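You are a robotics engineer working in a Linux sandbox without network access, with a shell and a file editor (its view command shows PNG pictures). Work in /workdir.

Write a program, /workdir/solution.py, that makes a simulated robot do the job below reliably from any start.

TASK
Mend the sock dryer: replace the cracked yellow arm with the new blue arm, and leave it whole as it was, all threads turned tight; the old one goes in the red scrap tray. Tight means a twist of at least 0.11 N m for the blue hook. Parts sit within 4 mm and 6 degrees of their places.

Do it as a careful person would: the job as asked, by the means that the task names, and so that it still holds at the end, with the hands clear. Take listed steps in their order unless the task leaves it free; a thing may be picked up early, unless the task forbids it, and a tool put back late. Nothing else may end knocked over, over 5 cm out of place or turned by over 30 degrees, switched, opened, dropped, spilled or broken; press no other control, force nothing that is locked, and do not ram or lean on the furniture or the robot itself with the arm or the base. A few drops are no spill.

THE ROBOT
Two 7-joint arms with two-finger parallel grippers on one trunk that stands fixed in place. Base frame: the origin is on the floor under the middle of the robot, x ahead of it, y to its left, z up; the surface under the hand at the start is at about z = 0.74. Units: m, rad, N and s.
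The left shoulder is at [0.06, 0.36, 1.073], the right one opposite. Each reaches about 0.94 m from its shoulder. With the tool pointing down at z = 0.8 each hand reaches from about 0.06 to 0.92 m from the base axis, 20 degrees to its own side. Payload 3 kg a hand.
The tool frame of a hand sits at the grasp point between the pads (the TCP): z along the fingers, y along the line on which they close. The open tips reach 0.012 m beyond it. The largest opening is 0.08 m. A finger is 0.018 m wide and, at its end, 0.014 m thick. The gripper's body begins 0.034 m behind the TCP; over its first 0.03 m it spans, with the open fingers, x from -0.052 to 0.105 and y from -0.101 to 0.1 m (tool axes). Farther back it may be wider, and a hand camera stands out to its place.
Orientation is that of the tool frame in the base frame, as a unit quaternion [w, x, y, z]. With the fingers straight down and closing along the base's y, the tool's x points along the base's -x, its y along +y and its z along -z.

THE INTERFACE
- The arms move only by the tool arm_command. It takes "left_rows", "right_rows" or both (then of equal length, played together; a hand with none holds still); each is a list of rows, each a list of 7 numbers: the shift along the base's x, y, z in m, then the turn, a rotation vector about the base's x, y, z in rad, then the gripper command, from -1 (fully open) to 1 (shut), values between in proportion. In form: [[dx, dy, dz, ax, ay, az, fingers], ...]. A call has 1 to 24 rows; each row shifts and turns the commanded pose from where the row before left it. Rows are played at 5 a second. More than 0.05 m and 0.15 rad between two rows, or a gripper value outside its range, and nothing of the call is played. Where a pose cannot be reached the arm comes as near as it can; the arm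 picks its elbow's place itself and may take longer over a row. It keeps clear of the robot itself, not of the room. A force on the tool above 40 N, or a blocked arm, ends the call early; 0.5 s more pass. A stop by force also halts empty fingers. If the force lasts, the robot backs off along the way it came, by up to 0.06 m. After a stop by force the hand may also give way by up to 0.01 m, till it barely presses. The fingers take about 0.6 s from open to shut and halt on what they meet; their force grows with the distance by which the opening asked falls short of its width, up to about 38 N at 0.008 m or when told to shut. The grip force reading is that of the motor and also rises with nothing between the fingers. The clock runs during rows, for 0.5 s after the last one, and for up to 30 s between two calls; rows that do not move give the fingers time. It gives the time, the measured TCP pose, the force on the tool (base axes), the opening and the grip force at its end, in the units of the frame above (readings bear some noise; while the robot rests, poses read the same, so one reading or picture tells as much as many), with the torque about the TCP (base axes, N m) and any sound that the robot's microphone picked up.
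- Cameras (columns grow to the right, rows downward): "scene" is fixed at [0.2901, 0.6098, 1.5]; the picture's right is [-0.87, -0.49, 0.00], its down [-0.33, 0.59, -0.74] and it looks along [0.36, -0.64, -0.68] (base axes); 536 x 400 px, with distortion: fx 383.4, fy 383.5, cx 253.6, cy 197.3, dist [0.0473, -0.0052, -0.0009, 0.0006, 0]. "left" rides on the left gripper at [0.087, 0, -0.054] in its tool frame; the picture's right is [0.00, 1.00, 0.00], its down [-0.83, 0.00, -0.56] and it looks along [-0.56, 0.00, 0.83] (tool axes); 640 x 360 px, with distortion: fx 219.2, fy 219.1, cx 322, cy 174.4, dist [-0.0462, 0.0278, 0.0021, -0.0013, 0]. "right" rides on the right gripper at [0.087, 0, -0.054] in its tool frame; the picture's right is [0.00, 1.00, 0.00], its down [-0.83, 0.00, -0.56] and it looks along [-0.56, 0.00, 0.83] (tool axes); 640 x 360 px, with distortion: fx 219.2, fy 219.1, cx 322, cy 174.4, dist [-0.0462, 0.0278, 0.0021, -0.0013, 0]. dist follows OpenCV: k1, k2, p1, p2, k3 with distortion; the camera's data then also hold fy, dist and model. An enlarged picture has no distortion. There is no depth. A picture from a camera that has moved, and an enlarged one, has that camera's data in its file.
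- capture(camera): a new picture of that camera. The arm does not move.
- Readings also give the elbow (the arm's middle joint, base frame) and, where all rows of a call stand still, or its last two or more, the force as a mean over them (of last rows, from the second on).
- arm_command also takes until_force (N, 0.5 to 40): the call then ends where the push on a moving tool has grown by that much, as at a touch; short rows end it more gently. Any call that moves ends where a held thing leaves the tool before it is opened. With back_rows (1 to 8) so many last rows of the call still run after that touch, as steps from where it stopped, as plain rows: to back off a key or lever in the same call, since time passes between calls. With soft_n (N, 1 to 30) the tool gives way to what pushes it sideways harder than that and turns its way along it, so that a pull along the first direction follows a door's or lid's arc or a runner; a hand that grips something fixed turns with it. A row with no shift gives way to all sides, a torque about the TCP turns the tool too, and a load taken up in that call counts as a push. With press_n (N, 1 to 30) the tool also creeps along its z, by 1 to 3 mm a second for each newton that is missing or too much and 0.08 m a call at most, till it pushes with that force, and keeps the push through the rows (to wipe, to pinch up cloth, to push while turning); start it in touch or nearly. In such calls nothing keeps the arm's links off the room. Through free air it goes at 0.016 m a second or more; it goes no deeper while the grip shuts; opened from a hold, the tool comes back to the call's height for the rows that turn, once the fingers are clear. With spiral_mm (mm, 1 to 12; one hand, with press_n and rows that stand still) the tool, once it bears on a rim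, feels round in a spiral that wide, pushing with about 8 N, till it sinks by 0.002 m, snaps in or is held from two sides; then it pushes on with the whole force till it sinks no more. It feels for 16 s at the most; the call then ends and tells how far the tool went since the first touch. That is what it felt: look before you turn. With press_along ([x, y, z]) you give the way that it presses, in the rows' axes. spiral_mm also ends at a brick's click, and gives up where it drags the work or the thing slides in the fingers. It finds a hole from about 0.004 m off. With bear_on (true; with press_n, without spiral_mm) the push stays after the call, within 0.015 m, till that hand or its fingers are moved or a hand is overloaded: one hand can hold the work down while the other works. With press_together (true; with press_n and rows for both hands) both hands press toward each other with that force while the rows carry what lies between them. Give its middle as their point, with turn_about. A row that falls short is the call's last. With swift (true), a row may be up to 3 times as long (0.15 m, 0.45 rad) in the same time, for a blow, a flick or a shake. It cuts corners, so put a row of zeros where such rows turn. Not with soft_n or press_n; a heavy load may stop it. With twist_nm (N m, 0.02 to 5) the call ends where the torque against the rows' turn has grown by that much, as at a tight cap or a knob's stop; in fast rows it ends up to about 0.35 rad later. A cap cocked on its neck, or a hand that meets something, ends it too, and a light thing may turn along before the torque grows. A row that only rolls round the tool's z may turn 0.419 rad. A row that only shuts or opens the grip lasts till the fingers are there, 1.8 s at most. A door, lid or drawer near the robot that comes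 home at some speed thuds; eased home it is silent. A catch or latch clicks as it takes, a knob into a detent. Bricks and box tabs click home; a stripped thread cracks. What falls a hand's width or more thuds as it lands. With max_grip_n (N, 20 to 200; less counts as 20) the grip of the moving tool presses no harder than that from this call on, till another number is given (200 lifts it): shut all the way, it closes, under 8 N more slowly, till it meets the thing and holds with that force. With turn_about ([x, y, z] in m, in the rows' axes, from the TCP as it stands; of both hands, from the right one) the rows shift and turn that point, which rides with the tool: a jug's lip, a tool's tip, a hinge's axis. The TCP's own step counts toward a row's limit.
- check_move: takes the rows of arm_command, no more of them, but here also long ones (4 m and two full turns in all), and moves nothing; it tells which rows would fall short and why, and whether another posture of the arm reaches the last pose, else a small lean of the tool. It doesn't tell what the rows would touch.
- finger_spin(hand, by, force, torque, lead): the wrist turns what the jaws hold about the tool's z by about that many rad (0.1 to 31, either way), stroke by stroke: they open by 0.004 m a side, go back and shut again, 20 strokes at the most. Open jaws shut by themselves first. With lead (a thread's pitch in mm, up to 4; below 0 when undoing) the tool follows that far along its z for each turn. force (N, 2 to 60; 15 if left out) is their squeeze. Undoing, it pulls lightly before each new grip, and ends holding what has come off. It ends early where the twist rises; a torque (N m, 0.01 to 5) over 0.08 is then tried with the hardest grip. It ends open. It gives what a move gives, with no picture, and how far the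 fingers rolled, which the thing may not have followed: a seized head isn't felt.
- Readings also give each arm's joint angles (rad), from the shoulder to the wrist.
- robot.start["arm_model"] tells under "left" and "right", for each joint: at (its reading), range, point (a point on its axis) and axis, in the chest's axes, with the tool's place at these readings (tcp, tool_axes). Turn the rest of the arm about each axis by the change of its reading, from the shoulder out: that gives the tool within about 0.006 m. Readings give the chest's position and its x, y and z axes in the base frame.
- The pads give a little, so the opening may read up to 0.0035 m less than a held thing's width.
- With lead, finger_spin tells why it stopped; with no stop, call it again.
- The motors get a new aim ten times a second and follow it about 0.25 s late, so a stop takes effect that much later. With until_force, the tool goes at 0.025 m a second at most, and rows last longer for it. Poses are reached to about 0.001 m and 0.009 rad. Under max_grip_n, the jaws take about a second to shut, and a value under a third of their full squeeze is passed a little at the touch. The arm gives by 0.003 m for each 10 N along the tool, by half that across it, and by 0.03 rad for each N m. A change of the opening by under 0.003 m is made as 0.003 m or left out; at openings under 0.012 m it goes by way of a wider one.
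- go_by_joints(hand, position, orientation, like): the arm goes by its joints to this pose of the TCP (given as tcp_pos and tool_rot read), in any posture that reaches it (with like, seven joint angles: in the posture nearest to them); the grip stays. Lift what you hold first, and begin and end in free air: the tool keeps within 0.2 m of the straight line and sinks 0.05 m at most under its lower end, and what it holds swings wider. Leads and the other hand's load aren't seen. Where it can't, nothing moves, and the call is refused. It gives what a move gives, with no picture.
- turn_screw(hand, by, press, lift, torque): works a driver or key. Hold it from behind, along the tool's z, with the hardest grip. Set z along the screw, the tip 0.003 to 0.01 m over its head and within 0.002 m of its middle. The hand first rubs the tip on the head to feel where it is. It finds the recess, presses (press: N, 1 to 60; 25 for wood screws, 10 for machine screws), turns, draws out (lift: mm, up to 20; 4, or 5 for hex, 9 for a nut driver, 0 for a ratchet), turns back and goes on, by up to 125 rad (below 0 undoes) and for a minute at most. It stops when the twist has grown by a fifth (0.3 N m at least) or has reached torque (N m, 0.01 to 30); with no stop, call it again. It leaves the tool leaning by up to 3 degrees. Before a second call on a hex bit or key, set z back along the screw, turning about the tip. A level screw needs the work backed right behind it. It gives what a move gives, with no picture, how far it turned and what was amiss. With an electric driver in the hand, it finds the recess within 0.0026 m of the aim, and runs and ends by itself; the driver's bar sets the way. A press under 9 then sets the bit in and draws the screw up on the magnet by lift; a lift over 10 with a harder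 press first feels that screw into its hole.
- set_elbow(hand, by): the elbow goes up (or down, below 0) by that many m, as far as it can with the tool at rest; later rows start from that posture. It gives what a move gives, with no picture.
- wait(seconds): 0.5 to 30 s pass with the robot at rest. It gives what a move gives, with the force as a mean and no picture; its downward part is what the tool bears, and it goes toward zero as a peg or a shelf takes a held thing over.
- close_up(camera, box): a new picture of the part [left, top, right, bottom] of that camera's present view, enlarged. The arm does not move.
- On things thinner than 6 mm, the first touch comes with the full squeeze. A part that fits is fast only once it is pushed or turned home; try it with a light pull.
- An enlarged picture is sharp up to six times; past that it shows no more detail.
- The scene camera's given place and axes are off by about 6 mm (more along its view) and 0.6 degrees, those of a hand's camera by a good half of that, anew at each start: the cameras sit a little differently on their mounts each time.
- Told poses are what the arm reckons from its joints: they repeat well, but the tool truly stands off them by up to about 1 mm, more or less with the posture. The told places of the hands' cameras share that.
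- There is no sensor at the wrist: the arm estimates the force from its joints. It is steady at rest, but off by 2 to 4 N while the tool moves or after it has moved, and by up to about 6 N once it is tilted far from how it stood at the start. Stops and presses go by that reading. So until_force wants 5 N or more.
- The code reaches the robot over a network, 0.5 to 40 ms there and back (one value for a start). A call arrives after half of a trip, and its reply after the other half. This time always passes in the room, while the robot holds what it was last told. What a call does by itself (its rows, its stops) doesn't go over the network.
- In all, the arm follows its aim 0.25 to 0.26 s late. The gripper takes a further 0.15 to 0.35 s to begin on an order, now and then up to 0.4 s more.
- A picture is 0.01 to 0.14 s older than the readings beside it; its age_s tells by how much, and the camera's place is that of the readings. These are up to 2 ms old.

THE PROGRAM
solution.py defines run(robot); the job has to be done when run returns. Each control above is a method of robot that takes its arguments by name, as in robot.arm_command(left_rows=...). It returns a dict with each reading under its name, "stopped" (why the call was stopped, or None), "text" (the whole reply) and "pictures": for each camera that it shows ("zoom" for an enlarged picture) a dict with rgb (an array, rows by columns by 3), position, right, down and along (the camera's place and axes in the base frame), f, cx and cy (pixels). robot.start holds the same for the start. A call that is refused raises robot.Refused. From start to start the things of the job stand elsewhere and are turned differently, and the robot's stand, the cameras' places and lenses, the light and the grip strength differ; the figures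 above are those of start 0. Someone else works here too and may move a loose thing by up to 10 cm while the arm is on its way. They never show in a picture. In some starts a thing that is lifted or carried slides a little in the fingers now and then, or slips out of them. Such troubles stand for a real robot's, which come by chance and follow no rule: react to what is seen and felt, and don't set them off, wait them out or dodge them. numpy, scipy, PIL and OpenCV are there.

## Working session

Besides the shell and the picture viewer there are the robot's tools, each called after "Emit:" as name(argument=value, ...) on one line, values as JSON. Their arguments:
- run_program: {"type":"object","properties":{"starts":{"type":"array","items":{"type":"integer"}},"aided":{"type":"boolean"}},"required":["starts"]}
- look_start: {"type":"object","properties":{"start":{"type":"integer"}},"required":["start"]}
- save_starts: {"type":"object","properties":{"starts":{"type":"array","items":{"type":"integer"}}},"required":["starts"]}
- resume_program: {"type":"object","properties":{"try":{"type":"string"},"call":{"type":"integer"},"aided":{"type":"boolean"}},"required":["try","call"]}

Start 0 reads:
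time: 0.0
left_tcp_pos: [0.6499, 0.1535, 1.1669]
left_tool_rot: [0.0, 0.0, 1.0, 0.0]
left_contact_force: [0.0, 0.0, 0.0]
left_moment: [0.0, 0.0, -0.02]
left_opening: 0.0801
left_gripper_force: 0.1
left_joint angles: [0.271, 0.202, 0.075, 1.56, -0.016, 1.379, 0.346]
left_elbow: [0.197, 0.3158, 1.3659]
right_tcp_pos: [0.5584, -0.2203, 1.1002]
right_tool_rot: [0.0, 0.001, 1.0, 0.0]
right_contact_force: [0.0, 0.0, 0.0]
right_moment: [0.0, 0.01, 0.0]
right_opening: 0.0801
right_gripper_force: 0.1
right_joint angles: [0.171, -0.112, 0.099, 2.122, 0.01, 1.129, 0.267]
right_elbow: [0.104, -0.344, 1.3961]
chest position: [0.0, -0.0001, 1.073]
chest axes: [[1.0, -0.0002, 0.0], [0.0002, 1.0, 0.0], [0.0, 0.0, 1.0]]
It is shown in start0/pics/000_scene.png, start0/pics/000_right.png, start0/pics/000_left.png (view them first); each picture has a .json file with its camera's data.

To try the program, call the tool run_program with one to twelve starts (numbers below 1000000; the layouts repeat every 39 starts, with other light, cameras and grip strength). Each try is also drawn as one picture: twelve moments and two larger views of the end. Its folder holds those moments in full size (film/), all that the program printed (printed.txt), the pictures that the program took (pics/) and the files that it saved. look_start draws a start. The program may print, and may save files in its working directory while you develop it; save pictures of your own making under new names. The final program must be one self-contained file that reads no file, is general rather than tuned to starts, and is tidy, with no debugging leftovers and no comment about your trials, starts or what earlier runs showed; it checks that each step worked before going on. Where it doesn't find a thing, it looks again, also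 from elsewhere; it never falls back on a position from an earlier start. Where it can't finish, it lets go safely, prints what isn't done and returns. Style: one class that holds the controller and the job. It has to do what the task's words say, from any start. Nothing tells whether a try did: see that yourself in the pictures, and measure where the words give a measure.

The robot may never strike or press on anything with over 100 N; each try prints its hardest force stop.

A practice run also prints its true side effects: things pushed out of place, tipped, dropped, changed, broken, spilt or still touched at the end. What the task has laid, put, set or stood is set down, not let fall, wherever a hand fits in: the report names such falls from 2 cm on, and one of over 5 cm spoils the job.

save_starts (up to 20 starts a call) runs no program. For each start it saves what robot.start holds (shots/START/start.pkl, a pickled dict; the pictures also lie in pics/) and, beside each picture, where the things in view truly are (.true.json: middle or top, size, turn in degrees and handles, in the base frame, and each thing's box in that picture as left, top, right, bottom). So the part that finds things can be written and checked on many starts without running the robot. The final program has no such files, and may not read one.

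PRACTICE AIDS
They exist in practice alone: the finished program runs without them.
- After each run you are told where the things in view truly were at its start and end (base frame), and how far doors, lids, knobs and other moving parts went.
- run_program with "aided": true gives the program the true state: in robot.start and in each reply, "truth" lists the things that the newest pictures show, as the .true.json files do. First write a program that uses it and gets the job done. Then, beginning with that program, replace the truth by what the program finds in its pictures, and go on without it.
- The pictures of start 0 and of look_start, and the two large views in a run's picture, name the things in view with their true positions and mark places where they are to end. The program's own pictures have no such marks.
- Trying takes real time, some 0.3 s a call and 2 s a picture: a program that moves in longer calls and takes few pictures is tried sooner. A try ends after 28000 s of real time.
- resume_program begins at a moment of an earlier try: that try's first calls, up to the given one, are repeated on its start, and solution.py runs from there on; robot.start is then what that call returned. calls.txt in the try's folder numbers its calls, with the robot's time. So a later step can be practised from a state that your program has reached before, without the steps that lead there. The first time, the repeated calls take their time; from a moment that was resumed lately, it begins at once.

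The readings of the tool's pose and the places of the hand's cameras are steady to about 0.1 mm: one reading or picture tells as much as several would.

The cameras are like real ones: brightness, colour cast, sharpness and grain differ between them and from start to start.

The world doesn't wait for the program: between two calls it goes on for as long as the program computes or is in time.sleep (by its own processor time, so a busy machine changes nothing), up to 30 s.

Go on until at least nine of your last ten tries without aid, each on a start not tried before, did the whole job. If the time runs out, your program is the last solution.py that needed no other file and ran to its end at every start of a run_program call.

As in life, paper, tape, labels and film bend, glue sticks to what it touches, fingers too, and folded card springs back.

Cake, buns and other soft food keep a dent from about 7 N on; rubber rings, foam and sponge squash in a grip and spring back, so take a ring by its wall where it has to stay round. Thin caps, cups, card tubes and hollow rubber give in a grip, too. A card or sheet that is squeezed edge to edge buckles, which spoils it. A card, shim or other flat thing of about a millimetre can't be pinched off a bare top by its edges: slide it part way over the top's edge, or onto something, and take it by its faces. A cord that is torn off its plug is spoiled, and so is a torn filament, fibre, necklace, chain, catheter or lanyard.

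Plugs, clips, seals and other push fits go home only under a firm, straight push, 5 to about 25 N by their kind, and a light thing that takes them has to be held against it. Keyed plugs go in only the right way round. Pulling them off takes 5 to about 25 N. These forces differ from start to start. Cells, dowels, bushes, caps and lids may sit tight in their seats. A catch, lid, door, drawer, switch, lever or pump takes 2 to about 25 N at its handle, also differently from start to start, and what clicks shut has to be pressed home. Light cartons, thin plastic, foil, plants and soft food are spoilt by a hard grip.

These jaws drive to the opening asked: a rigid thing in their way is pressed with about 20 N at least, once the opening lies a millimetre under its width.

```bash
cd /workdir; ls -laR . | head -50; for f in start0/pics/*.json; do echo $f; cat $f; echo; done; nproc; free -g; python3 -V
```

```text
.:
total 16
drwxr-xr-x  4 agent agent 4096 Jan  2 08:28 .
drwxr-xr-x 22 root  root  4096 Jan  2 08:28 ..
drwxr-xr-x  2 agent agent 4096 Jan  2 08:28 pics
drwxr-xr-x  3 agent agent 4096 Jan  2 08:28 start0

./pics:
total 8
drwxr-xr-x 2 agent agent 4096 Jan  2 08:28 .
drwxr-xr-x 4 agent agent 4096 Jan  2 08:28 ..

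./start0:
total 12
drwxr-xr-x 3 agent agent 4096 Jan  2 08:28 .
drwxr-xr-x 4 agent agent 4096 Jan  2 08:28 ..
drwxr-xr-x 2 agent agent 4096 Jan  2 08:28 pics

./start0/pics:
total 876
drwxr-xr-x 2 agent agent   4096 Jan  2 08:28 .
drwxr-xr-x 3 agent agent   4096 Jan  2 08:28 ..
-rw-r--r-- 1 agent agent    274 Jan  1  1970 000_left.json
-rw-r--r-- 1 agent agent 277368 Jan  1  1970 000_left.png
-rw-r--r-- 1 agent agent    275 Jan  1  1970 000_right.json
-rw-r--r-- 1 agent agent 265267 Jan  1  1970 000_right.png
-rw-r--r-- 1 agent agent    275 Jan  1  1970 000_scene.json
-rw-r--r-- 1 agent agent 328519 Jan  1  1970 000_scene.png
start0/pics/000_left.json
{"position": [0.5639, 0.153, 1.2205], "right": [-0.0001, 1.0, 0.0006], "down": [0.8277, -0.0002, 0.5612], "along": [0.5612, 0.0005, -0.8277], "f": 219.2, "cx": 322.0, "cy": 174.4, "fy": 219.1, "dist": [-0.0462, 0.0278, 0.0021, -0.0013, 0], "model": "radial", "age_s": 0.024}
start0/pics/000_right.json
{"position": [0.4717, -0.2203, 1.1525], "right": [0.0007, 1.0, -0.0005], "down": [0.827, -0.0003, 0.5622], "along": [0.5622, -0.0007, -0.827], "f": 219.2, "cx": 322.0, "cy": 174.4, "fy": 219.1, "dist": [-0.0462, 0.0278, 0.0021, -0.0013, 0], "model": "radial", "age_s": 0.027}
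start0/pics/000_scene.json
{"position": [0.2901, 0.6098, 1.5], "right": [-0.8718, -0.4898, 0.0], "down": [-0.3312, 0.5895, -0.7367], "along": [0.3608, -0.6423, -0.6762], "f": 383.4, "cx": 253.6, "cy": 197.3, "fy": 383.5, "dist": [0.0473, -0.0052, -0.0009, 0.0006, 0], "model": "radial", "age_s": 0.087}
2
               total        used        free      shared  buff/cache   available
Mem:               3           0           3           0           0           3
Swap:              0           0           0
Python 3.13.15
```

View /workdir/start0/pics/000_scene.png

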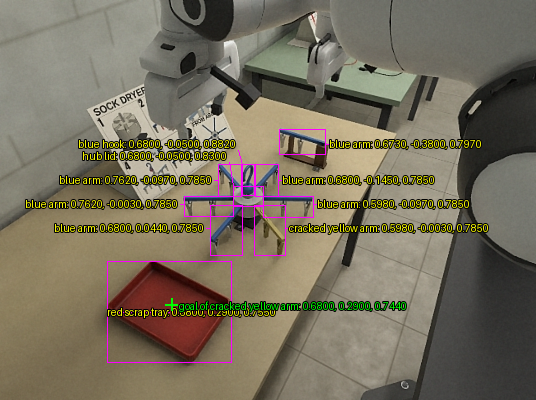

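View /workdir/start0/pics/000_right.png

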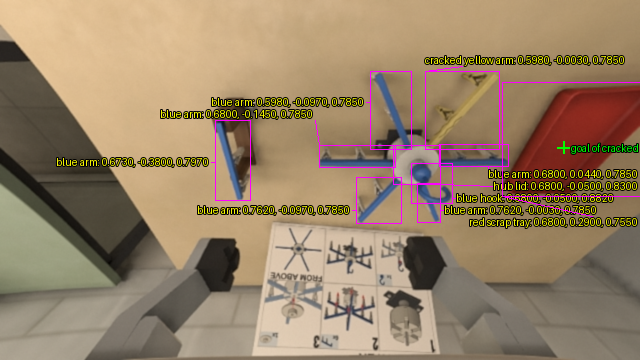

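View /workdir/start0/pics/000_left.png

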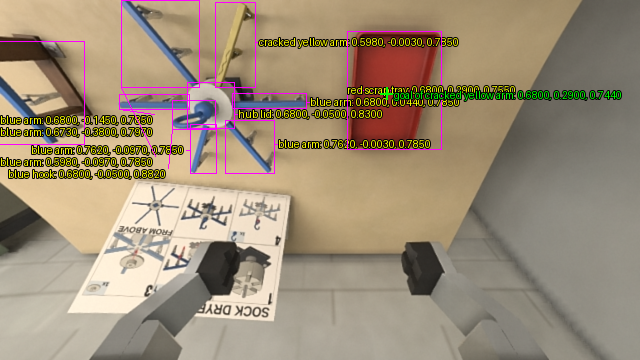

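Emit:
save_starts(starts=[0,1,2,3,4,5,6,7,8,9,10,11,12,13,14,15,16,17,18,19])

```text
shots/0: start.pkl, pics/000_scene.true.json, pics/000_right.true.json, pics/000_left.true.json
shots/1: start.pkl, pics/000_scene.true.json, pics/000_right.true.json, pics/000_left.true.json
shots/2: start.pkl, pics/000_scene.true.json, pics/000_right.true.json, pics/000_left.true.json
shots/3: start.pkl, pics/000_scene.true.json, pics/000_right.true.json, pics/000_left.true.json
shots/4: start.pkl, pics/000_scene.true.json, pics/000_right.true.json, pics/000_left.true.json
shots/5: start.pkl, pics/000_scene.true.json, pics/000_right.true.json, pics/000_left.true.json
shots/6: start.pkl, pics/000_scene.true.json, pics/000_right.true.json, pics/000_left.true.json
shots/7: start.pkl, pics/000_scene.true.json, pics/000_right.true.json, pics/000_left.true.json
shots/8: start.pkl, pics/000_scene.true.json, pics/000_right.true.json, pics/000_left.true.json
shots/9: start.pkl, pics/000_scene.true.json, pics/000_right.true.json, pics/000_left.true.json
shots/10: start.pkl, pics/000_scene.true.json, pics/000_right.true.json, pics/000_left.true.json
shots/11: start.pkl, pics/000_scene.true.json, pics/000_right.true.json, pics/000_left.true.json
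shots/12: start.pkl, pics/000_scene.true.json, pics/000_right.true.json, pics/000_left.true.json
shots/13: start.pkl, pics/000_scene.true.json, pics/000_right.true.json, pics/000_left.true.json
shots/14: start.pkl, pics/000_scene.true.json, pics/000_right.true.json, pics/000_left.true.json
shots/15: start.pkl, pics/000_scene.true.json, pics/000_right.true.json, pics/000_left.true.json
shots/16: start.pkl, pics/000_scene.true.json, pics/000_right.true.json, pics/000_left.true.json
shots/17: start.pkl, pics/000_scene.true.json, pics/000_right.true.json, pics/000_left.true.json
shots/18: start.pkl, pics/000_scene.true.json, pics/000_right.true.json, pics/000_left.true.json
shots/19: start.pkl, pics/000_scene.true.json, pics/000_right.true.json, pics/000_left.true.json
```

Emit:
look_start(start=1)

```text
time: 0.0
left_tcp_pos: [0.5623, 0.1503, 1.1152]
left_tool_rot: [0.0, 0.0, 1.0, 0.0]
left_contact_force: [0.0, 0.0, 0.0]
left_moment: [0.0, 0.0, 0.0]
left_opening: 0.08
left_gripper_force: 0.1
left_joint angles: [0.3, -0.04, 0.094, 2.0, 0.003, 1.182, 0.393]
left_elbow: [0.1242, 0.3318, 1.3919]
right_tcp_pos: [0.5179, -0.2473, 1.1945]
right_tool_rot: [0.0, 0.0, 1.0, 0.0]
right_contact_force: [-0.2, -0.1, 0.1]
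right_moment: [0.0, -0.01, 0.0]
right_opening: 0.08
right_gripper_force: 0.0
right_joint angles: [0.117, -0.284, 0.108, 2.061, 0.03, 1.365, 0.215]
right_elbow: [0.049, -0.3521, 1.3988]
chest position: [-0.0002, 0.0002, 1.0731]
chest axes: [[1.0, -0.0002, 0.0], [0.0002, 1.0, 0.0], [0.0, 0.0, 1.0]]
pictures: runs/002_start1/pics/000_scene.png, runs/002_start1/pics/000_right.png, runs/002_start1/pics/000_left.png
```

```bash
cd /workdir; ls -R shots/0 runs; cat shots/0/pics/000_scene.true.json; echo; python3 -c "
import pickle
d=pickle.load(open('shots/0/start.pkl','rb'))
for k,v in d.items():
    if k=='pictures':
        for c,p in v.items():
            print(c,{a:(b.shape if a=='rgb' else b) for a,b in p.items()})
    else: print(k,':',repr(v))
"
```

```text
runs:
002_start1

runs/002_start1:
pics

runs/002_start1/pics:
000_left.json
000_left.png
000_right.json
000_right.png
000_scene.json
000_scene.png

shots/0:
pics
start.pkl

shots/0/pics:
000_left.json
000_left.png
000_left.true.json
000_right.json
000_right.png
000_right.true.json
000_scene.json
000_scene.png
000_scene.true.json
{"time_s": 0.0, "things": [{"name": "blue arm", "centre": [0.68, -0.145, 0.785], "size": [0.157, 0.01, 0.07], "yaw": -90.0, "tilt": 1, "foot_top_z": [0.748, 0.821], "box": [255, 164, 278, 196]}, {"name": "blue arm", "centre": [0.762, -0.097, 0.785], "size": [0.157, 0.01, 0.07], "yaw": -30.0, "tilt": 1, "foot_top_z": [0.748, 0.821], "box": [218, 164, 241, 196]}, {"name": "blue arm", "centre": [0.762, -0.003, 0.785], "size": [0.157, 0.01, 0.07], "yaw": 30.0, "tilt": 1, "foot_top_z": [0.748, 0.821], "box": [184, 196, 233, 216]}, {"name": "blue arm", "centre": [0.68, 0.044, 0.785], "size": [0.157, 0.01, 0.07], "yaw": 90.0, "tilt": 1, "foot_top_z": [0.748, 0.821], "box": [210, 205, 242, 255]},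 {"name": "blue arm", "centre": [0.673, -0.38, 0.797], "size": [0.157, 0.01, 0.07], "yaw": 0.0, "tilt": 0, "foot_top_z": [0.762, 0.832], "box": [279, 129, 325, 154]}, {"name": "blue arm", "centre": [0.598, -0.097, 0.785], "size": [0.157, 0.01, 0.07], "yaw": -150.0, "tilt": 1, "foot_top_z": [0.748, 0.821], "box": [263, 196, 313, 217]}, {"name": "hub lid", "centre": [0.68, -0.05, 0.83], "size": [0.08, 0.076, 0.018], "yaw": -90.0, "tilt": 0, "foot_top_z": [0.821, 0.839], "box": [233, 186, 263, 206]}, {"name": "blue hook", "centre": [0.68, -0.05, 0.882], "size": [0.052, 0.03, 0.085], "yaw": -90.0, "tilt": 0, "foot_top_z": [0.839, 0.924], "box": [242, 164, 254, 195]}, {"name": "cracked yellow arm", "centre": [0.598, -0.003, 0.785], "size": [0.157, 0.01, 0.07], "yaw": 150.0, "tilt": 1, "foot_top_z": [0.748, 0.821], "box": [254, 205, 285, 255]}, {"name": "scrap tray", "top": [0.68, 0.29, 0.744], "size": [0.142, 0.222], "yaw": -90.0}, {"name": "red scrap tray", "centre": [0.68, 0.29, 0.755], "size": [0.15, 0.23, 0.03], "yaw": -90.0, "tilt": 0, "foot_top_z": [0.74, 0.77], "box": [107, 261, 231, 362]}]}
stopped : None
text : 'time: 0.0\nleft_tcp_pos: [0.6499, 0.1535, 1.1669]\nleft_tool_rot: [0.0, 0.0, 1.0, 0.0]\nleft_contact_force: [0.0, 0.0, 0.0]\nleft_moment: [0.0, 0.0, -0.02]\nleft_opening: 0.0801\nleft_gripper_force: 0.1\nleft_joint angles: [0.271, 0.202, 0.075, 1.56, -0.016, 1.379, 0.346]\nleft_elbow: [0.197, 0.3158, 1.3659]\nright_tcp_pos: [0.5584, -0.2203, 1.1002]\nright_tool_rot: [0.0, 0.001, 1.0, 0.0]\nright_contact_force: [0.0, 0.0, 0.0]\nright_moment: [0.0, 0.01, 0.0]\nright_opening: 0.0801\nright_gripper_force: 0.1\nright_joint angles: [0.171, -0.112, 0.099, 2.122, 0.01, 1.129, 0.267]\nright_elbow: [0.104, -0.344, 1.3961]\nchest position: [0.0, -0.0001, 1.073]\nchest axes: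 [[1.0, -0.0002, 0.0], [0.0002, 1.0, 0.0], [0.0, 0.0, 1.0]]'
time : 0.0
left_tcp_pos : [0.6499, 0.1535, 1.1669]
left_tool_rot : [0.0, 0.0, 1.0, 0.0]
left_contact_force : [0.0, 0.0, 0.0]
left_moment : [0.0, 0.0, -0.02]
left_opening : 0.0801
left_gripper_force : 0.1
left_joint angles : [0.271, 0.202, 0.075, 1.56, -0.016, 1.379, 0.346]
left_elbow : [0.197, 0.3158, 1.3659]
right_tcp_pos : [0.5584, -0.2203, 1.1002]
right_tool_rot : [0.0, 0.001, 1.0, 0.0]
right_contact_force : [0.0, 0.0, 0.0]
right_moment : [0.0, 0.01, 0.0]
right_opening : 0.0801
right_gripper_force : 0.1
right_joint angles : [0.171, -0.112, 0.099, 2.122, 0.01, 1.129, 0.267]
right_elbow : [0.104, -0.344, 1.3961]
chest position : [0.0, -0.0001, 1.073]
chest axes : [[1.0, -0.0002, 0.0], [0.0002, 1.0, 0.0], [0.0, 0.0, 1.0]]
scene {'position': array([0.2901, 0.6098, 1.5   ]), 'right': array([-0.8718, -0.4898,  0.    ]), 'down': array([-0.3312,  0.5895, -0.7367]), 'along': array([ 0.3608, -0.6423, -0.6762]), 'f': 383.4, 'cx': 253.6, 'cy': 197.3, 'fy': 383.5, 'dist': array([ 0.0473, -0.0052, -0.0009,  0.0006,  0.    ]), 'model': 'radial', 'age_s': 0.087, 'rgb': (400, 536, 3)}
right {'position': array([ 0.4717, -0.2203,  1.1525]), 'right': array([ 7.e-04,  1.e+00, -5.e-04]), 'down': array([ 8.270e-01, -3.000e-04,  5.622e-01]), 'along': array([ 5.622e-01, -7.000e-04, -8.270e-01]), 'f': 219.2, 'cx': 322.0, 'cy': 174.4, 'fy': 219.1, 'dist': array([-0.0462,  0.0278,  0.0021, -0.0013,  0.    ]), 'model': 'radial', 'age_s': 0.027, 'rgb': (360, 640, 3)}
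left {'position': array([0.5639, 0.153 , 1.2205]), 'right': array([-1.e-04,  1.e+00,  6.e-04]), 'down': array([ 8.277e-01, -2.000e-04,  5.612e-01]), 'along': array([ 5.612e-01,  5.000e-04, -8.277e-01]), 'f': 219.2, 'cx': 322.0, 'cy': 174.4, 'fy': 219.1, 'dist': array([-0.0462,  0.0278,  0.0021, -0.0013,  0.    ]), 'model': 'radial', 'age_s': 0.024, 'rgb': (360, 640, 3)}
arm_model : {'left': {'at': [0.27053, 0.20228, 0.07435, 1.5605, -0.01518, 1.37968, 0.34592], 'range': [[-2.86234, 2.86234], [-1.72788, 1.72788], [-2.86234, 2.86234], [0.10472, 3.03687], [-2.86234, 2.86234], [-0.57596, 3.12414], [-3.64774, 2.07694]], 'point': [[0.06, 0.36, 0.0], [0.06, 0.36, 0.0], [0.1212, 0.343, 0.3096], [0.1972, 0.3156, 0.293], [0.567, 0.1835, 0.3009], [0.567, 0.1835, 0.3009], [0.6497, 0.1536, 0.1939]], 'axis': [[0.0, 0.0, -1.0], [0.2673, 0.9636, 0.0], [-0.1936, 0.0537, -0.9796], [0.3367, 0.9415, -0.0149], [-0.9234, 0.3332, 0.1903], [0.3394, 0.9406, 0.0], [0.0003, -0.0001, 1.0]], 'slides': [False, False, False, False, False, False, False], 'tcp': [0.6497, 0.1536, 0.0939], 'tool_axes': [[-1.0, 0.0004, 0.0003], [0.0004, 1.0, 0.0001], [-0.0003, 0.0001, -1.0]]}, 'right': {'at': [0.17191, -0.1117, 0.09861, 2.12215, 0.01134, 1.1301, 0.26634], 'range': [[-2.86234, 2.86234], [-1.72788, 1.72788], [-2.86234, 2.86234], [0.10472, 3.03687], [-2.86234, 2.86234], [-0.57596, 3.12414], [-3.64774, 2.07694]], 'point': [[0.06, -0.36, 0.0], [0.06, -0.36, 0.0], [0.0253, -0.366, 0.314], [0.1043, -0.3441, 0.3232], [0.4732, -0.243, 0.2342], [0.4732, -0.243, 0.2342], [0.5582, -0.22, 0.1272]], 'axis': [[0.0, 0.0, 1.0], [-0.171, 0.9853, 0.0], [-0.1098, -0.0191, 0.9938], [-0.2666, 0.9637, -0.011], [0.8732, 0.2367, -0.4261], [-0.262, 0.9651, -0.0008], [0.0007, -0.0006, -1.0]], 'slides': [False, False, False, False, False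, False, False], 'tcp': [0.5583, -0.2201, 0.0272], 'tool_axes': [[-1.0, 0.0013, -0.0007], [0.0013, 1.0, -0.0006], [0.0007, -0.0006, -1.0]]}}
```

View /workdir/runs/002_start1/pics/000_scene.png

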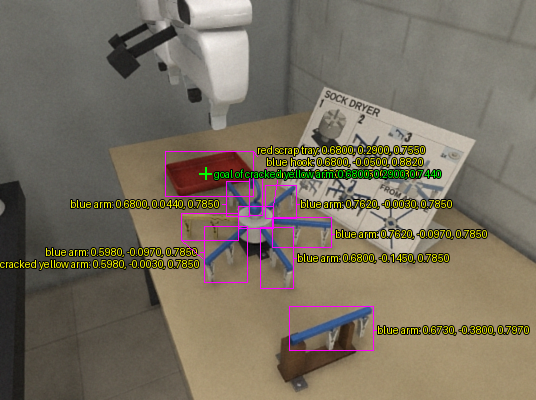

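Emit:
save_starts(starts=[20,21,22,23,24,25,26,27,28,29,30,31,32,33,34,35,36,37,38,39])

```text
shots/20: start.pkl, pics/000_scene.true.json, pics/000_right.true.json, pics/000_left.true.json
shots/21: start.pkl, pics/000_scene.true.json, pics/000_right.true.json, pics/000_left.true.json
shots/22: start.pkl, pics/000_scene.true.json, pics/000_right.true.json, pics/000_left.true.json
shots/23: start.pkl, pics/000_scene.true.json, pics/000_right.true.json, pics/000_left.true.json
shots/24: start.pkl, pics/000_scene.true.json, pics/000_right.true.json, pics/000_left.true.json
shots/25: start.pkl, pics/000_scene.true.json, pics/000_right.true.json, pics/000_left.true.json
shots/26: start.pkl, pics/000_scene.true.json, pics/000_right.true.json, pics/000_left.true.json
shots/27: start.pkl, pics/000_scene.true.json, pics/000_right.true.json, pics/000_left.true.json
shots/28: start.pkl, pics/000_scene.true.json, pics/000_right.true.json, pics/000_left.true.json
shots/29: start.pkl, pics/000_scene.true.json, pics/000_right.true.json, pics/000_left.true.json
shots/30: start.pkl, pics/000_scene.true.json, pics/000_right.true.json, pics/000_left.true.json
shots/31: start.pkl, pics/000_scene.true.json, pics/000_right.true.json, pics/000_left.true.json
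shots/32: start.pkl, pics/000_scene.true.json, pics/000_right.true.json, pics/000_left.true.json
shots/33: start.pkl, pics/000_scene.true.json, pics/000_right.true.json, pics/000_left.true.json
shots/34: start.pkl, pics/000_scene.true.json, pics/000_right.true.json, pics/000_left.true.json
shots/35: start.pkl, pics/000_scene.true.json, pics/000_right.true.json, pics/000_left.true.json
shots/36: start.pkl, pics/000_scene.true.json, pics/000_right.true.json, pics/000_left.true.json
shots/37: start.pkl, pics/000_scene.true.json, pics/000_right.true.json, pics/000_left.true.json
shots/38: start.pkl, pics/000_scene.true.json, pics/000_right.true.json, pics/000_left.true.json
shots/39: start.pkl, pics/000_scene.true.json, pics/000_right.true.json, pics/000_left.true.json
```

```bash
cd /workdir; cat > tab.py <<'E'
import json,pickle,numpy as np,sys
for s in range(40):
    th={}
    seen=[]
    for c in ['scene','left','right']:
        for t in json.load(open(f'shots/{s}/pics/000_{c}.true.json'))['things']:
            k=(t['name'],tuple(t.get('centre',t.get('top'))))
            if k not in th: th[k]=t
    d=pickle.load(open(f'shots/{s}/start.pkl','rb'))
    out=[]
    hub=[t for t in th.values() if t['name']=='hub lid'][0]
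    n=0
    for t in th.values():
        if t['name']=='blue arm':
            if np.hypot(*(np.array(t['centre'][:2])-hub['centre'][:2]))<0.11: n+=1; continue
        if t['name']=='scrap tray': continue
        out.append(f"{t['name'][:9]} {t['centre']} {t['yaw']:.0f}")
    print(s,n,' | '.join(sorted(out)),'cam',d['pictures']['scene']['position'].round(2))
E
python3 tab.py
```

```text
0 5 blue arm [0.673, -0.38, 0.797] 0 | blue hook [0.68, -0.05, 0.882] -90 | cracked y [0.598, -0.003, 0.785] 150 | hub lid [0.68, -0.05, 0.83] -90 | red scrap [0.68, 0.29, 0.755] -90 cam [0.29 0.61 1.5 ]
1 5 blue arm [0.673, -0.38, 0.797] 0 | blue hook [0.68, -0.05, 0.882] -90 | cracked y [0.598, -0.003, 0.785] 150 | hub lid [0.68, -0.05, 0.83] -90 | red scrap [0.68, 0.29, 0.755] -90 cam [ 0.36 -0.75  1.41]
2 5 blue arm [0.723, -0.43, 0.797] 0 | blue hook [0.73, -0.1, 0.882] -90 | cracked y [0.648, -0.053, 0.785] 150 | hub lid [0.73, -0.1, 0.83] -90 cam [ 0.53 -0.71  1.59]
3 5 blue arm [0.673, -0.38, 0.797] 0 | blue hook [0.68, -0.05, 0.882] -90 | cracked y [0.598, -0.003, 0.785] 150 | hub lid [0.68, -0.05, 0.83] -90 cam [ 0.36 -1.08  1.58]
4 5 blue arm [0.673, -0.38, 0.797] 0 | blue hook [0.68, -0.05, 0.882] -90 | cracked y [0.598, -0.003, 0.785] 150 | hub lid [0.68, -0.05, 0.83] -90 cam [0.45 0.62 1.58]
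5 5 blue arm [0.723, -0.33, 0.797] 0 | blue hook [0.73, 0.0, 0.882] -90 | cracked y [0.648, 0.047, 0.785] 150 | hub lid [0.73, 0.0, 0.83] -90 | red scrap [0.73, 0.34, 0.755] -90 cam [0.7  0.68 1.61]
6 5 blue arm [0.773, -0.43, 0.797] 0 | blue hook [0.78, -0.1, 0.882] -90 | cracked y [0.698, -0.053, 0.785] 150 | hub lid [0.78, -0.1, 0.83] -90 | red scrap [0.78, 0.24, 0.755] -90 cam [ 0.63 -0.82  1.46]
7 5 blue arm [0.673, -0.28, 0.797] 0 | blue hook [0.68, 0.05, 0.882] -90 | cracked y [0.598, 0.097, 0.785] 150 | hub lid [0.68, 0.05, 0.83] -90 cam [0.07 0.6  1.41]
8 5 blue arm [0.673, -0.38, 0.797] 0 | blue hook [0.68, -0.05, 0.882] -90 | cracked y [0.598, -0.003, 0.785] 150 | hub lid [0.68, -0.05, 0.83] -90 | red scrap [0.68, 0.29, 0.755] -90 cam [ 0.21 -1.12  2.12]
9 5 blue arm [0.673, -0.38, 0.797] 0 | blue hook [0.68, -0.05, 0.882] -90 | cracked y [0.598, -0.003, 0.785] 150 | hub lid [0.68, -0.05, 0.83] -90 cam [0.26 0.65 1.44]
10 5 blue arm [0.673, -0.38, 0.797] 0 | blue hook [0.68, -0.05, 0.882] -90 | cracked y [0.598, -0.003, 0.785] 150 | hub lid [0.68, -0.05, 0.83] -90 | red scrap [0.68, 0.29, 0.755] -90 cam [0.35 0.58 1.57]
11 5 blue arm [0.673, -0.38, 0.797] 0 | blue hook [0.68, -0.05, 0.882] -90 | cracked y [0.598, -0.003, 0.785] 150 | hub lid [0.68, -0.05, 0.83] -90 cam [0.14 0.64 1.31]
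12 5 blue arm [0.723, -0.48, 0.797] 0 | blue hook [0.73, -0.15, 0.882] -90 | cracked y [0.648, -0.103, 0.785] 150 | hub lid [0.73, -0.15, 0.83] -90 | red scrap [0.73, 0.19, 0.755] -90 cam [ 0.08 -1.38  1.83]
13 5 blue arm [0.773, -0.28, 0.797] 0 | blue hook [0.78, 0.05, 0.882] -90 | cracked y [0.698, 0.097, 0.785] 150 | hub lid [0.78, 0.05, 0.83] -90 | red scrap [0.78, 0.39, 0.755] -90 cam [ 0.7  -0.67  1.5 ]
14 5 blue arm [0.673, -0.38, 0.797] 0 | blue hook [0.68, -0.05, 0.882] -90 | cracked y [0.598, -0.003, 0.785] 150 | hub lid [0.68, -0.05, 0.83] -90 cam [0.63 0.61 1.63]
15 5 blue arm [0.673, -0.48, 0.797] 0 | blue hook [0.68, -0.15, 0.882] -90 | cracked y [0.598, -0.103, 0.785] 150 | hub lid [0.68, -0.15, 0.83] -90 cam [0.23 0.53 1.45]
16 5 blue arm [0.673, -0.33, 0.797] 0 | blue hook [0.68, 0.0, 0.882] -90 | cracked y [0.598, 0.047, 0.785] 150 | hub lid [0.68, 0.0, 0.83] -90 cam [0.6  0.68 1.61]
17 5 blue arm [0.773, -0.28, 0.797] 0 | blue hook [0.78, 0.05, 0.882] -90 | cracked y [0.698, 0.097, 0.785] 150 | hub lid [0.78, 0.05, 0.83] -90 cam [ 0.57 -0.85  1.79]
18 5 blue arm [0.673, -0.33, 0.797] 0 | blue hook [0.68, 0.0, 0.882] -90 | cracked y [0.598, 0.047, 0.785] 150 | hub lid [0.68, 0.0, 0.83] -90 | red scrap [0.68, 0.34, 0.755] -90 cam [ 0.36 -0.77  1.88]
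19 5 blue arm [0.673, -0.38, 0.797] 0 | blue hook [0.68, -0.05, 0.882] -90 | cracked y [0.598, -0.003, 0.785] 150 | hub lid [0.68, -0.05, 0.83] -90 | red scrap [0.68, 0.29, 0.755] -90 cam [ 0.41 -0.86  1.86]
20 5 blue arm [0.673, -0.38, 0.797] 0 | blue hook [0.68, -0.05, 0.882] -90 | cracked y [0.598, -0.003, 0.785] 150 | hub lid [0.68, -0.05, 0.83] -90 | red scrap [0.68, 0.29, 0.755] -90 cam [0.59 0.63 1.61]
21 5 blue arm [0.673, -0.38, 0.797] 0 | blue hook [0.68, -0.05, 0.882] -90 | cracked y [0.598, -0.003, 0.785] 150 | hub lid [0.68, -0.05, 0.83] -90 | red scrap [0.68, 0.29, 0.755] -90 cam [ 0.4  -0.1   1.84]
22 5 blue arm [0.673, -0.38, 0.797] 0 | blue hook [0.68, -0.05, 0.882] -90 | cracked y [0.598, -0.003, 0.785] 150 | hub lid [0.68, -0.05, 0.83] -90 | red scrap [0.68, 0.29, 0.755] -90 cam [0.39 0.59 1.58]
23 5 blue arm [0.723, -0.48, 0.797] 0 | blue hook [0.73, -0.15, 0.882] -90 | cracked y [0.648, -0.103, 0.785] 150 | hub lid [0.73, -0.15, 0.83] -90 | red scrap [0.73, 0.19, 0.755] -90 cam [ 0.33 -0.95  1.82]
24 5 blue arm [0.673, -0.38, 0.797] 0 | blue hook [0.68, -0.05, 0.882] -90 | cracked y [0.598, -0.003, 0.785] 150 | hub lid [0.68, -0.05, 0.83] -90 | red scrap [0.68, 0.29, 0.755] -90 cam [0.35 0.17 2.17]
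25 5 blue arm [0.673, -0.38, 0.797] 0 | blue hook [0.68, -0.05, 0.882] -90 | cracked y [0.598, -0.003, 0.785] 150 | hub lid [0.68, -0.05, 0.83] -90 | red scrap [0.68, 0.29, 0.755] -90 cam [0.27 0.22 2.14]
26 5 blue arm [0.673, -0.38, 0.797] 0 | blue hook [0.68, -0.05, 0.882] -90 | cracked y [0.598, -0.003, 0.785] 150 | hub lid [0.68, -0.05, 0.83] -90 | red scrap [0.68, 0.29, 0.755] -90 cam [ 0.17 -0.71  1.15]
27 5 blue arm [0.673, -0.48, 0.797] 0 | blue hook [0.68, -0.15, 0.882] -90 | cracked y [0.598, -0.103, 0.785] 150 | hub lid [0.68, -0.15, 0.83] -90 | red scrap [0.68, 0.19, 0.755] -90 cam [-0.05 -0.93  1.59]
28 5 blue arm [0.673, -0.28, 0.797] 0 | blue hook [0.68, 0.05, 0.882] -90 | cracked y [0.598, 0.097, 0.785] 150 | hub lid [0.68, 0.05, 0.83] -90 | red scrap [0.68, 0.39, 0.755] -90 cam [ 0.52 -0.68  1.45]
29 5 blue arm [0.673, -0.38, 0.797] 0 | blue hook [0.68, -0.05, 0.882] -90 | cracked y [0.598, -0.003, 0.785] 150 | hub lid [0.68, -0.05, 0.83] -90 cam [ 0.02 -0.89  2.21]
30 5 blue arm [0.673, -0.38, 0.797] 0 | blue hook [0.68, -0.05, 0.882] -90 | cracked y [0.598, -0.003, 0.785] 150 | hub lid [0.68, -0.05, 0.83] -90 | red scrap [0.68, 0.29, 0.755] -90 cam [0.55 0.5  1.73]
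31 5 blue arm [0.673, -0.28, 0.797] 0 | blue hook [0.68, 0.05, 0.882] -90 | cracked y [0.598, 0.097, 0.785] 150 | hub lid [0.68, 0.05, 0.83] -90 | red scrap [0.68, 0.39, 0.755] -90 cam [ 0.13 -0.84  1.61]
32 5 blue arm [0.673, -0.38, 0.797] 0 | blue hook [0.68, -0.05, 0.882] -90 | cracked y [0.598, -0.003, 0.785] 150 | hub lid [0.68, -0.05, 0.83] -90 | red scrap [0.68, 0.29, 0.755] -90 cam [0.43 0.19 1.82]
33 5 blue arm [0.673, -0.33, 0.797] 0 | blue hook [0.68, 0.0, 0.882] -90 | cracked y [0.598, 0.047, 0.785] 150 | hub lid [0.68, 0.0, 0.83] -90 | red scrap [0.68, 0.34, 0.755] -90 cam [ 0.6  -0.93  1.79]
34 5 blue arm [0.773, -0.43, 0.797] 0 | blue hook [0.78, -0.1, 0.882] -90 | cracked y [0.698, -0.053, 0.785] 150 | hub lid [0.78, -0.1, 0.83] -90 cam [0.4  0.65 1.41]
35 5 blue arm [0.773, -0.28, 0.797] 0 | blue hook [0.78, 0.05, 0.882] -90 | cracked y [0.698, 0.097, 0.785] 150 | hub lid [0.78, 0.05, 0.83] -90 cam [ 0.39 -0.6   1.43]
36 5 blue arm [0.673, -0.43, 0.797] 0 | blue hook [0.68, -0.1, 0.882] -90 | cracked y [0.598, -0.053, 0.785] 150 | hub lid [0.68, -0.1, 0.83] -90 | red scrap [0.68, 0.24, 0.755] -90 cam [ 0.25 -1.08  1.58]
37 5 blue arm [0.673, -0.38, 0.797] 0 | blue hook [0.68, -0.05, 0.882] -90 | cracked y [0.598, -0.003, 0.785] 150 | hub lid [0.68, -0.05, 0.83] -90 cam [0.27 0.64 1.44]
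38 5 blue arm [0.673, -0.48, 0.797] 0 | blue hook [0.68, -0.15, 0.882] -90 | cracked y [0.598, -0.103, 0.785] 150 | hub lid [0.68, -0.15, 0.83] -90 cam [0.3  0.58 1.42]
39 5 blue arm [0.673, -0.38, 0.797] 0 | blue hook [0.68, -0.05, 0.882] -90 | cracked y [0.598, -0.003, 0.785] 150 | hub lid [0.68, -0.05, 0.83] -90 cam [ 0.2  -0.62  1.43]
```

```bash
cd /workdir; cat > base.py <<'E'
import numpy as np, cv2
from scipy.spatial.transform import Rotation as Rot
def q2R(q): return Rot.from_quat([q[1],q[2],q[3],q[0]]).as_matrix()
DOWN=np.diag([-1.,1,-1])
def Rz(a): return Rot.from_rotvec([0,0,a]).as_matrix()
def Ry(a): return Rot.from_rotvec([0,a,0]).as_matrix()
def Rx(a): return Rot.from_rotvec([a,0,0]).as_matrix()
class B:
    def __init__(s,robot):
        s.r=robot; s.st=robot.start; s.g={'left':-1,'right':-1}
    def pose(s,h): return np.array(s.st[h+'_tcp_pos']),q2R(s.st[h+'_tool_rot'])
    def move(s,h,p=None,R=None,g=None,step=0.04,astep=0.14,**kw):
        p0,R0=s.pose(h)
        p=p0 if p is None else np.array(p,float); R=R0 if R is None else R
        if g is not None: s.g[h]=g
        d=p-p0; w=Rot.from_matrix(R@R0.T).as_rotvec()
        n=int(max(1,np.ceil(np.linalg.norm(d)/step),np.ceil(np.linalg.norm(w)/astep)))
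        rows=[list(map(float,[*(d/n),*(w/n),s.g[h]]))]*n
        while rows:
            s.st=s.r.arm_command(**{h+'_rows':rows[:24]},**kw); rows=rows[24:]
            if s.st['stopped']: print('STOP',s.st['stopped']); break
        print('move',h,np.round(p,4),'->',s.st[h+'_tcp_pos'],'F',s.st[h+'_contact_force'],'M',s.st[h+'_moment'],'op',s.st[h+'_opening'])
        return s.st
E
cat > mk.sh <<'E'
#!/bin/bash
cat base.py $1 > solution.py
E
chmod +x mk.sh
cat > e1.py <<'E'
def run(robot):
    b=B(robot)
    r=robot.close_up(camera='right',box=[240,210,460,360])
    print(r['text']); print(r.keys(), {k:v for k,v in r['pictures']['zoom'].items() if k!='rgb'})
    b.move('left',[0.5,0.35,1.1],DOWN)
    print(b.st['text']); print(b.st['pictures'].keys())
    b.move('right',[0.75,-0.05,1.05],DOWN@np.eye(3))
    robot.capture(camera='right')
    b.move('right',[0.75,-0.05,1.05],Ry(-0.45)@DOWN)
    robot.capture(camera='right')
    for box in ([160,60,480,300],[200,80,330,190],[310,80,440,190],[200,170,330,280],[310,170,440,280]):
        robot.close_up(camera='right',box=box)
    b.move('right',[0.62,-0.05,0.98],DOWN)
    robot.capture(camera='right')
    robot.close_up(camera='right',box=[220,60,420,260])
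    b.move('right',[0.62,-0.38,0.94],DOWN)
    robot.capture(camera='right')
    robot.close_up(camera='right',box=[220,60,420,260])
E
./mk.sh e1.py
```

```text
(no output)
```

Emit:
run_program(starts=[0], aided=true)

```text
start 0: the program ran to its end; ended at 10 s after 17 calls; force stops 0; side effects: none; picture: runs/004_start0/film.png
truly, at the start (base frame, m): blue arm middle [0.68, -0.145, 0.785], turned -90.0 degrees; blue arm middle [0.762, -0.097, 0.785], turned -30.0 degrees; blue arm middle [0.762, -0.003, 0.785], turned 30.0 degrees; blue arm middle [0.68, 0.044, 0.785], turned 90.0 degrees; blue arm middle [0.673, -0.38, 0.797], turned 0.0 degrees; blue arm middle [0.598, -0.097, 0.785], turned -150.0 degrees; hub lid middle [0.68, -0.05, 0.83], turned -90.0 degrees; blue hook middle [0.68, -0.05, 0.882], turned -90.0 degrees; cracked yellow arm middle [0.598, -0.003, 0.785], turned 150.0 degrees; scrap tray top [0.68, 0.29, 0.744], turned -90.0 degrees; red scrap tray middle [0.68, 0.29, 0.755], turned -90.0 degrees
truly, at the end (base frame, m): blue arm middle [0.68, -0.145, 0.785], turned -90.0 degrees; blue arm middle [0.762, -0.097, 0.785], turned -30.0 degrees; blue arm middle [0.762, -0.003, 0.785], turned 30.0 degrees; blue arm middle [0.68, 0.044, 0.785], turned 90.0 degrees; blue arm middle [0.673, -0.38, 0.797], turned 0.0 degrees; blue arm middle [0.598, -0.097, 0.785], turned -150.0 degrees; hub lid middle [0.68, -0.05, 0.83], turned -90.0 degrees; blue hook middle [0.68, -0.05, 0.882], turned -90.0 degrees; cracked yellow arm middle [0.598, -0.003, 0.785], turned 150.0 degrees; scrap tray top [0.68, 0.29, 0.744], turned -90.0 degrees; red scrap tray middle [0.68, 0.29, 0.755], turned -90.0 degrees
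2.35 times; it has an f, cx and cy of its own
dict_keys(['stopped', 'text', '2.35 times; it has an f, cx and cy of its own', 'truth', 'pictures']) {'position': array([ 0.4718, -0.2203,  1.1525]), 'right': array([ 7.e-04,  1.e+00, -4.e-04]), 'down': array([ 8.270e-01, -3.000e-04,  5.622e-01]), 'along': array([ 5.622e-01, -6.000e-04, -8.270e-01]), 'f': 514.5, 'cx': 252.1, 'cy': -83.8, 'age_s': 0.034}
move left [0.5  0.35 1.1 ] -> [0.5002, 0.3499, 1.0995] F [1.0, -0.5, -2.2] M [0.0, 0.17, -0.04] op 0.0801
time: 2.7
left_tcp_pos: [0.5002, 0.3499, 1.0995]
left_tool_rot: [0.0, 0.0, 1.0, 0.0]
left_contact_force: [1.0, -0.5, -2.2]
left_moment: [0.0, 0.17, -0.04]
left_opening: 0.0801
left_gripper_force: 0.1
left_joint angles: [0.113, -0.347, -0.084, 2.363, -0.031, 1.124, 0.049]
left_elbow: [0.0311, 0.3701, 1.398]
right_tcp_pos: [0.5585, -0.2204, 1.1003]
right_tool_rot: [0.0, 0.001, 1.0, 0.0]
right_contact_force: [1.0, 1.3, -0.7]
right_moment: [-0.04, 0.14, 0.06]
right_opening: 0.0801
right_gripper_force: 0.0
right_joint angles: [0.171, -0.112, 0.098, 2.122, 0.01, 1.131, 0.267]
right_elbow: [0.104, -0.344, 1.3961]
left joints allow a turn about the tool's z of: [4.538, -2.094]
chest position: [0.0, -0.0001, 1.073]
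chest axes: [[1.0, 0.0, 0.0], [0.0, 1.0, 0.0], [0.0, 0.0, 1.0]]
dict_keys([])
move right [ 0.75 -0.05  1.05] -> [0.7499, -0.0502, 1.0503] F [2.0, 1.1, -0.9] M [-0.07, 0.19, -0.02] op 0.0801
move right [ 0.75 -0.05  1.05] -> [0.7498, -0.05, 1.0495] F [1.2, 0.6, 1.4] M [0.03, 0.28, -0.25] op 0.0801
move right [ 0.62 -0.05  0.98] -> [0.62, -0.0498, 0.98] F [2.2, 0.8, 0.5] M [0.09, 0.23, -0.01] op 0.0801
move right [ 0.62 -0.38  0.94] -> [0.6195, -0.3804, 0.9398] F [2.4, 0.7, -0.8] M [0.03, 0.3, 0.02] op 0.0801
```

```bash
cd /workdir; ls runs/004_start0 runs/004_start0/*; cat runs/004_start0/calls.txt; cat > mont.py <<'E'
import sys,cv2,numpy as np
out=sys.argv[1]; cols=int(sys.argv[2]); W=int(sys.argv[3]); fs=sys.argv[4:]
ims=[]
for f in fs:
    im=cv2.imread(f); s=W/im.shape[1]
    im=cv2.resize(im,None,fx=s,fy=s,interpolation=cv2.INTER_AREA if s<1 else cv2.INTER_CUBIC)
    cv2.putText(im,'/'.join(f.split('/')[-3:]).replace('/pics','')[-34:],(3,12),0,0.42,(0,255,0),1)
    ims.append(im)
H=max(i.shape[0] for i in ims)
rows=(len(ims)+cols-1)//cols
M=np.zeros((rows*H,cols*W,3),np.uint8)
for k,i in enumerate(ims):
    M[k//cols*H:k//cols*H+i.shape[0],k%cols*W:k%cols*W+min(W,i.shape[1])]=i[:,:W]
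cv2.imwrite(out,M)
E
python3 -c "
import cv2,glob
for f in sorted(glob.glob('runs/004_start0/pics/*.png')): print(f,cv2.imread(f).shape)"
```

```text
runs/004_start0/calls.txt
runs/004_start0/film.png
runs/004_start0/printed.txt
runs/004_start0/solution.py

runs/004_start0:
calls.txt
film
film.png
pics
printed.txt
solution.py

runs/004_start0/film:
00_0s.png
01_0s.png
02_0s.png
03_6s.png
04_6s.png
05_6s.png
06_6s.png
07_6s.png
08_6s.png
09_10s.png
10_10s.png
11_10s.png

runs/004_start0/pics:
000_left.json
000_left.png
000_right.json
000_right.png
000_scene.json
000_scene.png
001_zoom.json
001_zoom.png
004_right.json
004_right.png
007_right.json
007_right.png
008_zoom.json
008_zoom.png
009_zoom.json
009_zoom.png
010_zoom.json
010_zoom.png
011_zoom.json
011_zoom.png
012_zoom.json
012_zoom.png
014_right.json
014_right.png
015_zoom.json
015_zoom.png
017_right.json
017_right.png
018_zoom.json
018_zoom.png
1 0.0 s close_up
2 2.7 s arm_command
3 4.7 s arm_command
4 4.7 s capture
5 6.0 s arm_command
6 6.0 s capture
7 6.1 s close_up
8 6.1 s close_up
9 6.1 s close_up
10 6.2 s close_up
11 6.2 s close_up
12 7.8 s arm_command
13 7.8 s capture
14 7.9 s close_up
15 10.2 s arm_command
16 10.2 s capture
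17 10.3 s close_up
runs/004_start0/pics/000_left.png (360, 640, 3)
runs/004_start0/pics/000_right.png (360, 640, 3)
runs/004_start0/pics/000_scene.png (400, 536, 3)
runs/004_start0/pics/001_zoom.png (358, 640, 3)
runs/004_start0/pics/004_right.png (360, 640, 3)
runs/004_start0/pics/007_right.png (360, 640, 3)
runs/004_start0/pics/008_zoom.png (358, 640, 3)
runs/004_start0/pics/009_zoom.png (358, 640, 3)
runs/004_start0/pics/010_zoom.png (358, 640, 3)
runs/004_start0/pics/011_zoom.png (358, 640, 3)
runs/004_start0/pics/012_zoom.png (358, 640, 3)
runs/004_start0/pics/014_right.png (360, 640, 3)
runs/004_start0/pics/015_zoom.png (358, 640, 3)
runs/004_start0/pics/017_right.png (360, 640, 3)
runs/004_start0/pics/018_zoom.png (358, 640, 3)
```

View /workdir/runs/004_start0/film.png

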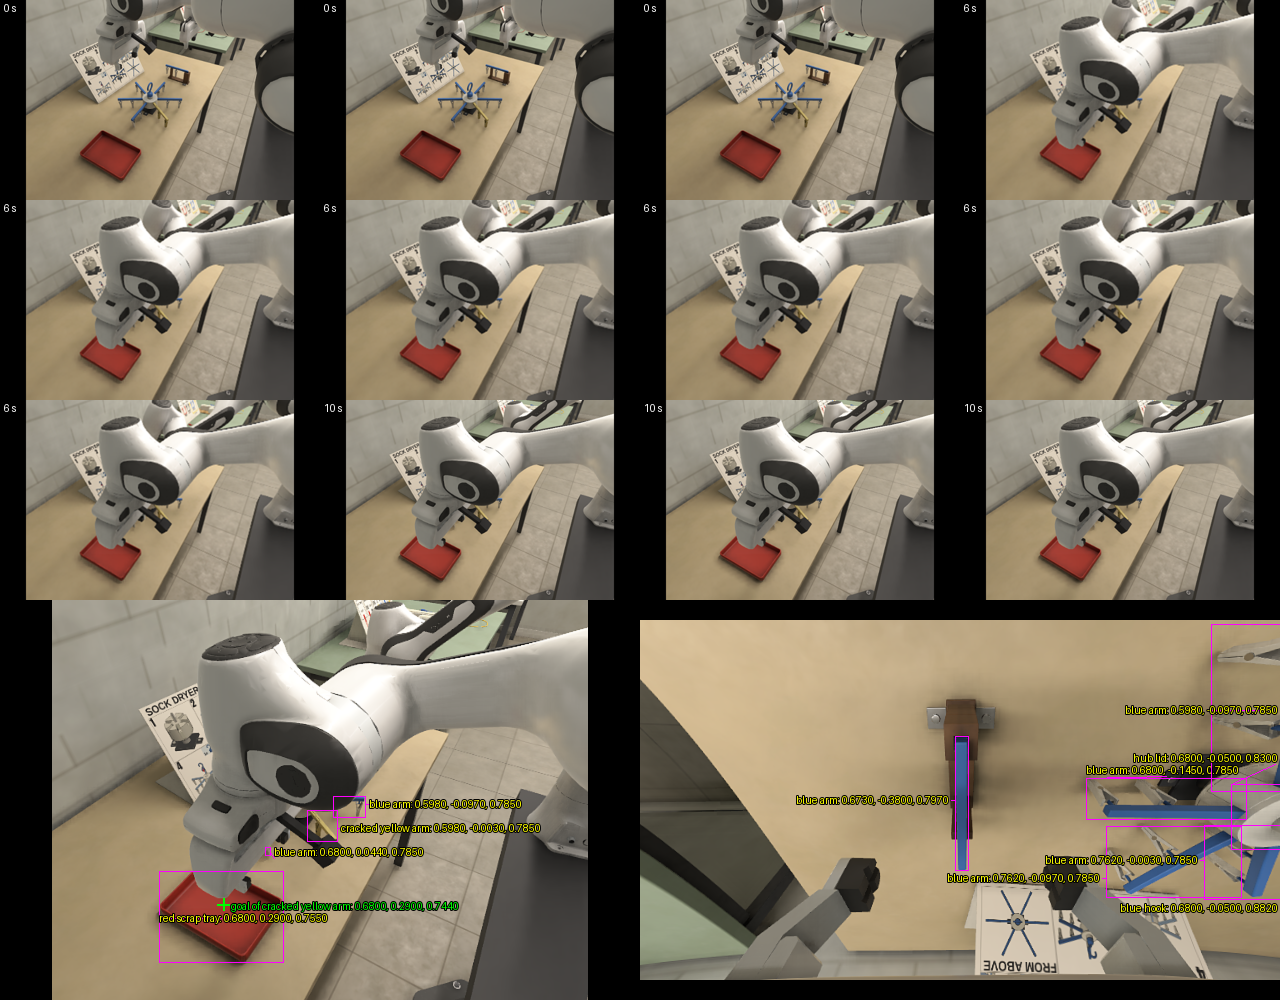

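```bash
cd /workdir; P=runs/004_start0/pics; python3 mont.py m.png 2 640 $P/001_zoom.png $P/004_right.png $P/007_right.png $P/008_zoom.png $P/014_right.png $P/015_zoom.png $P/017_right.png $P/018_zoom.png
```

```text
(no output)
```

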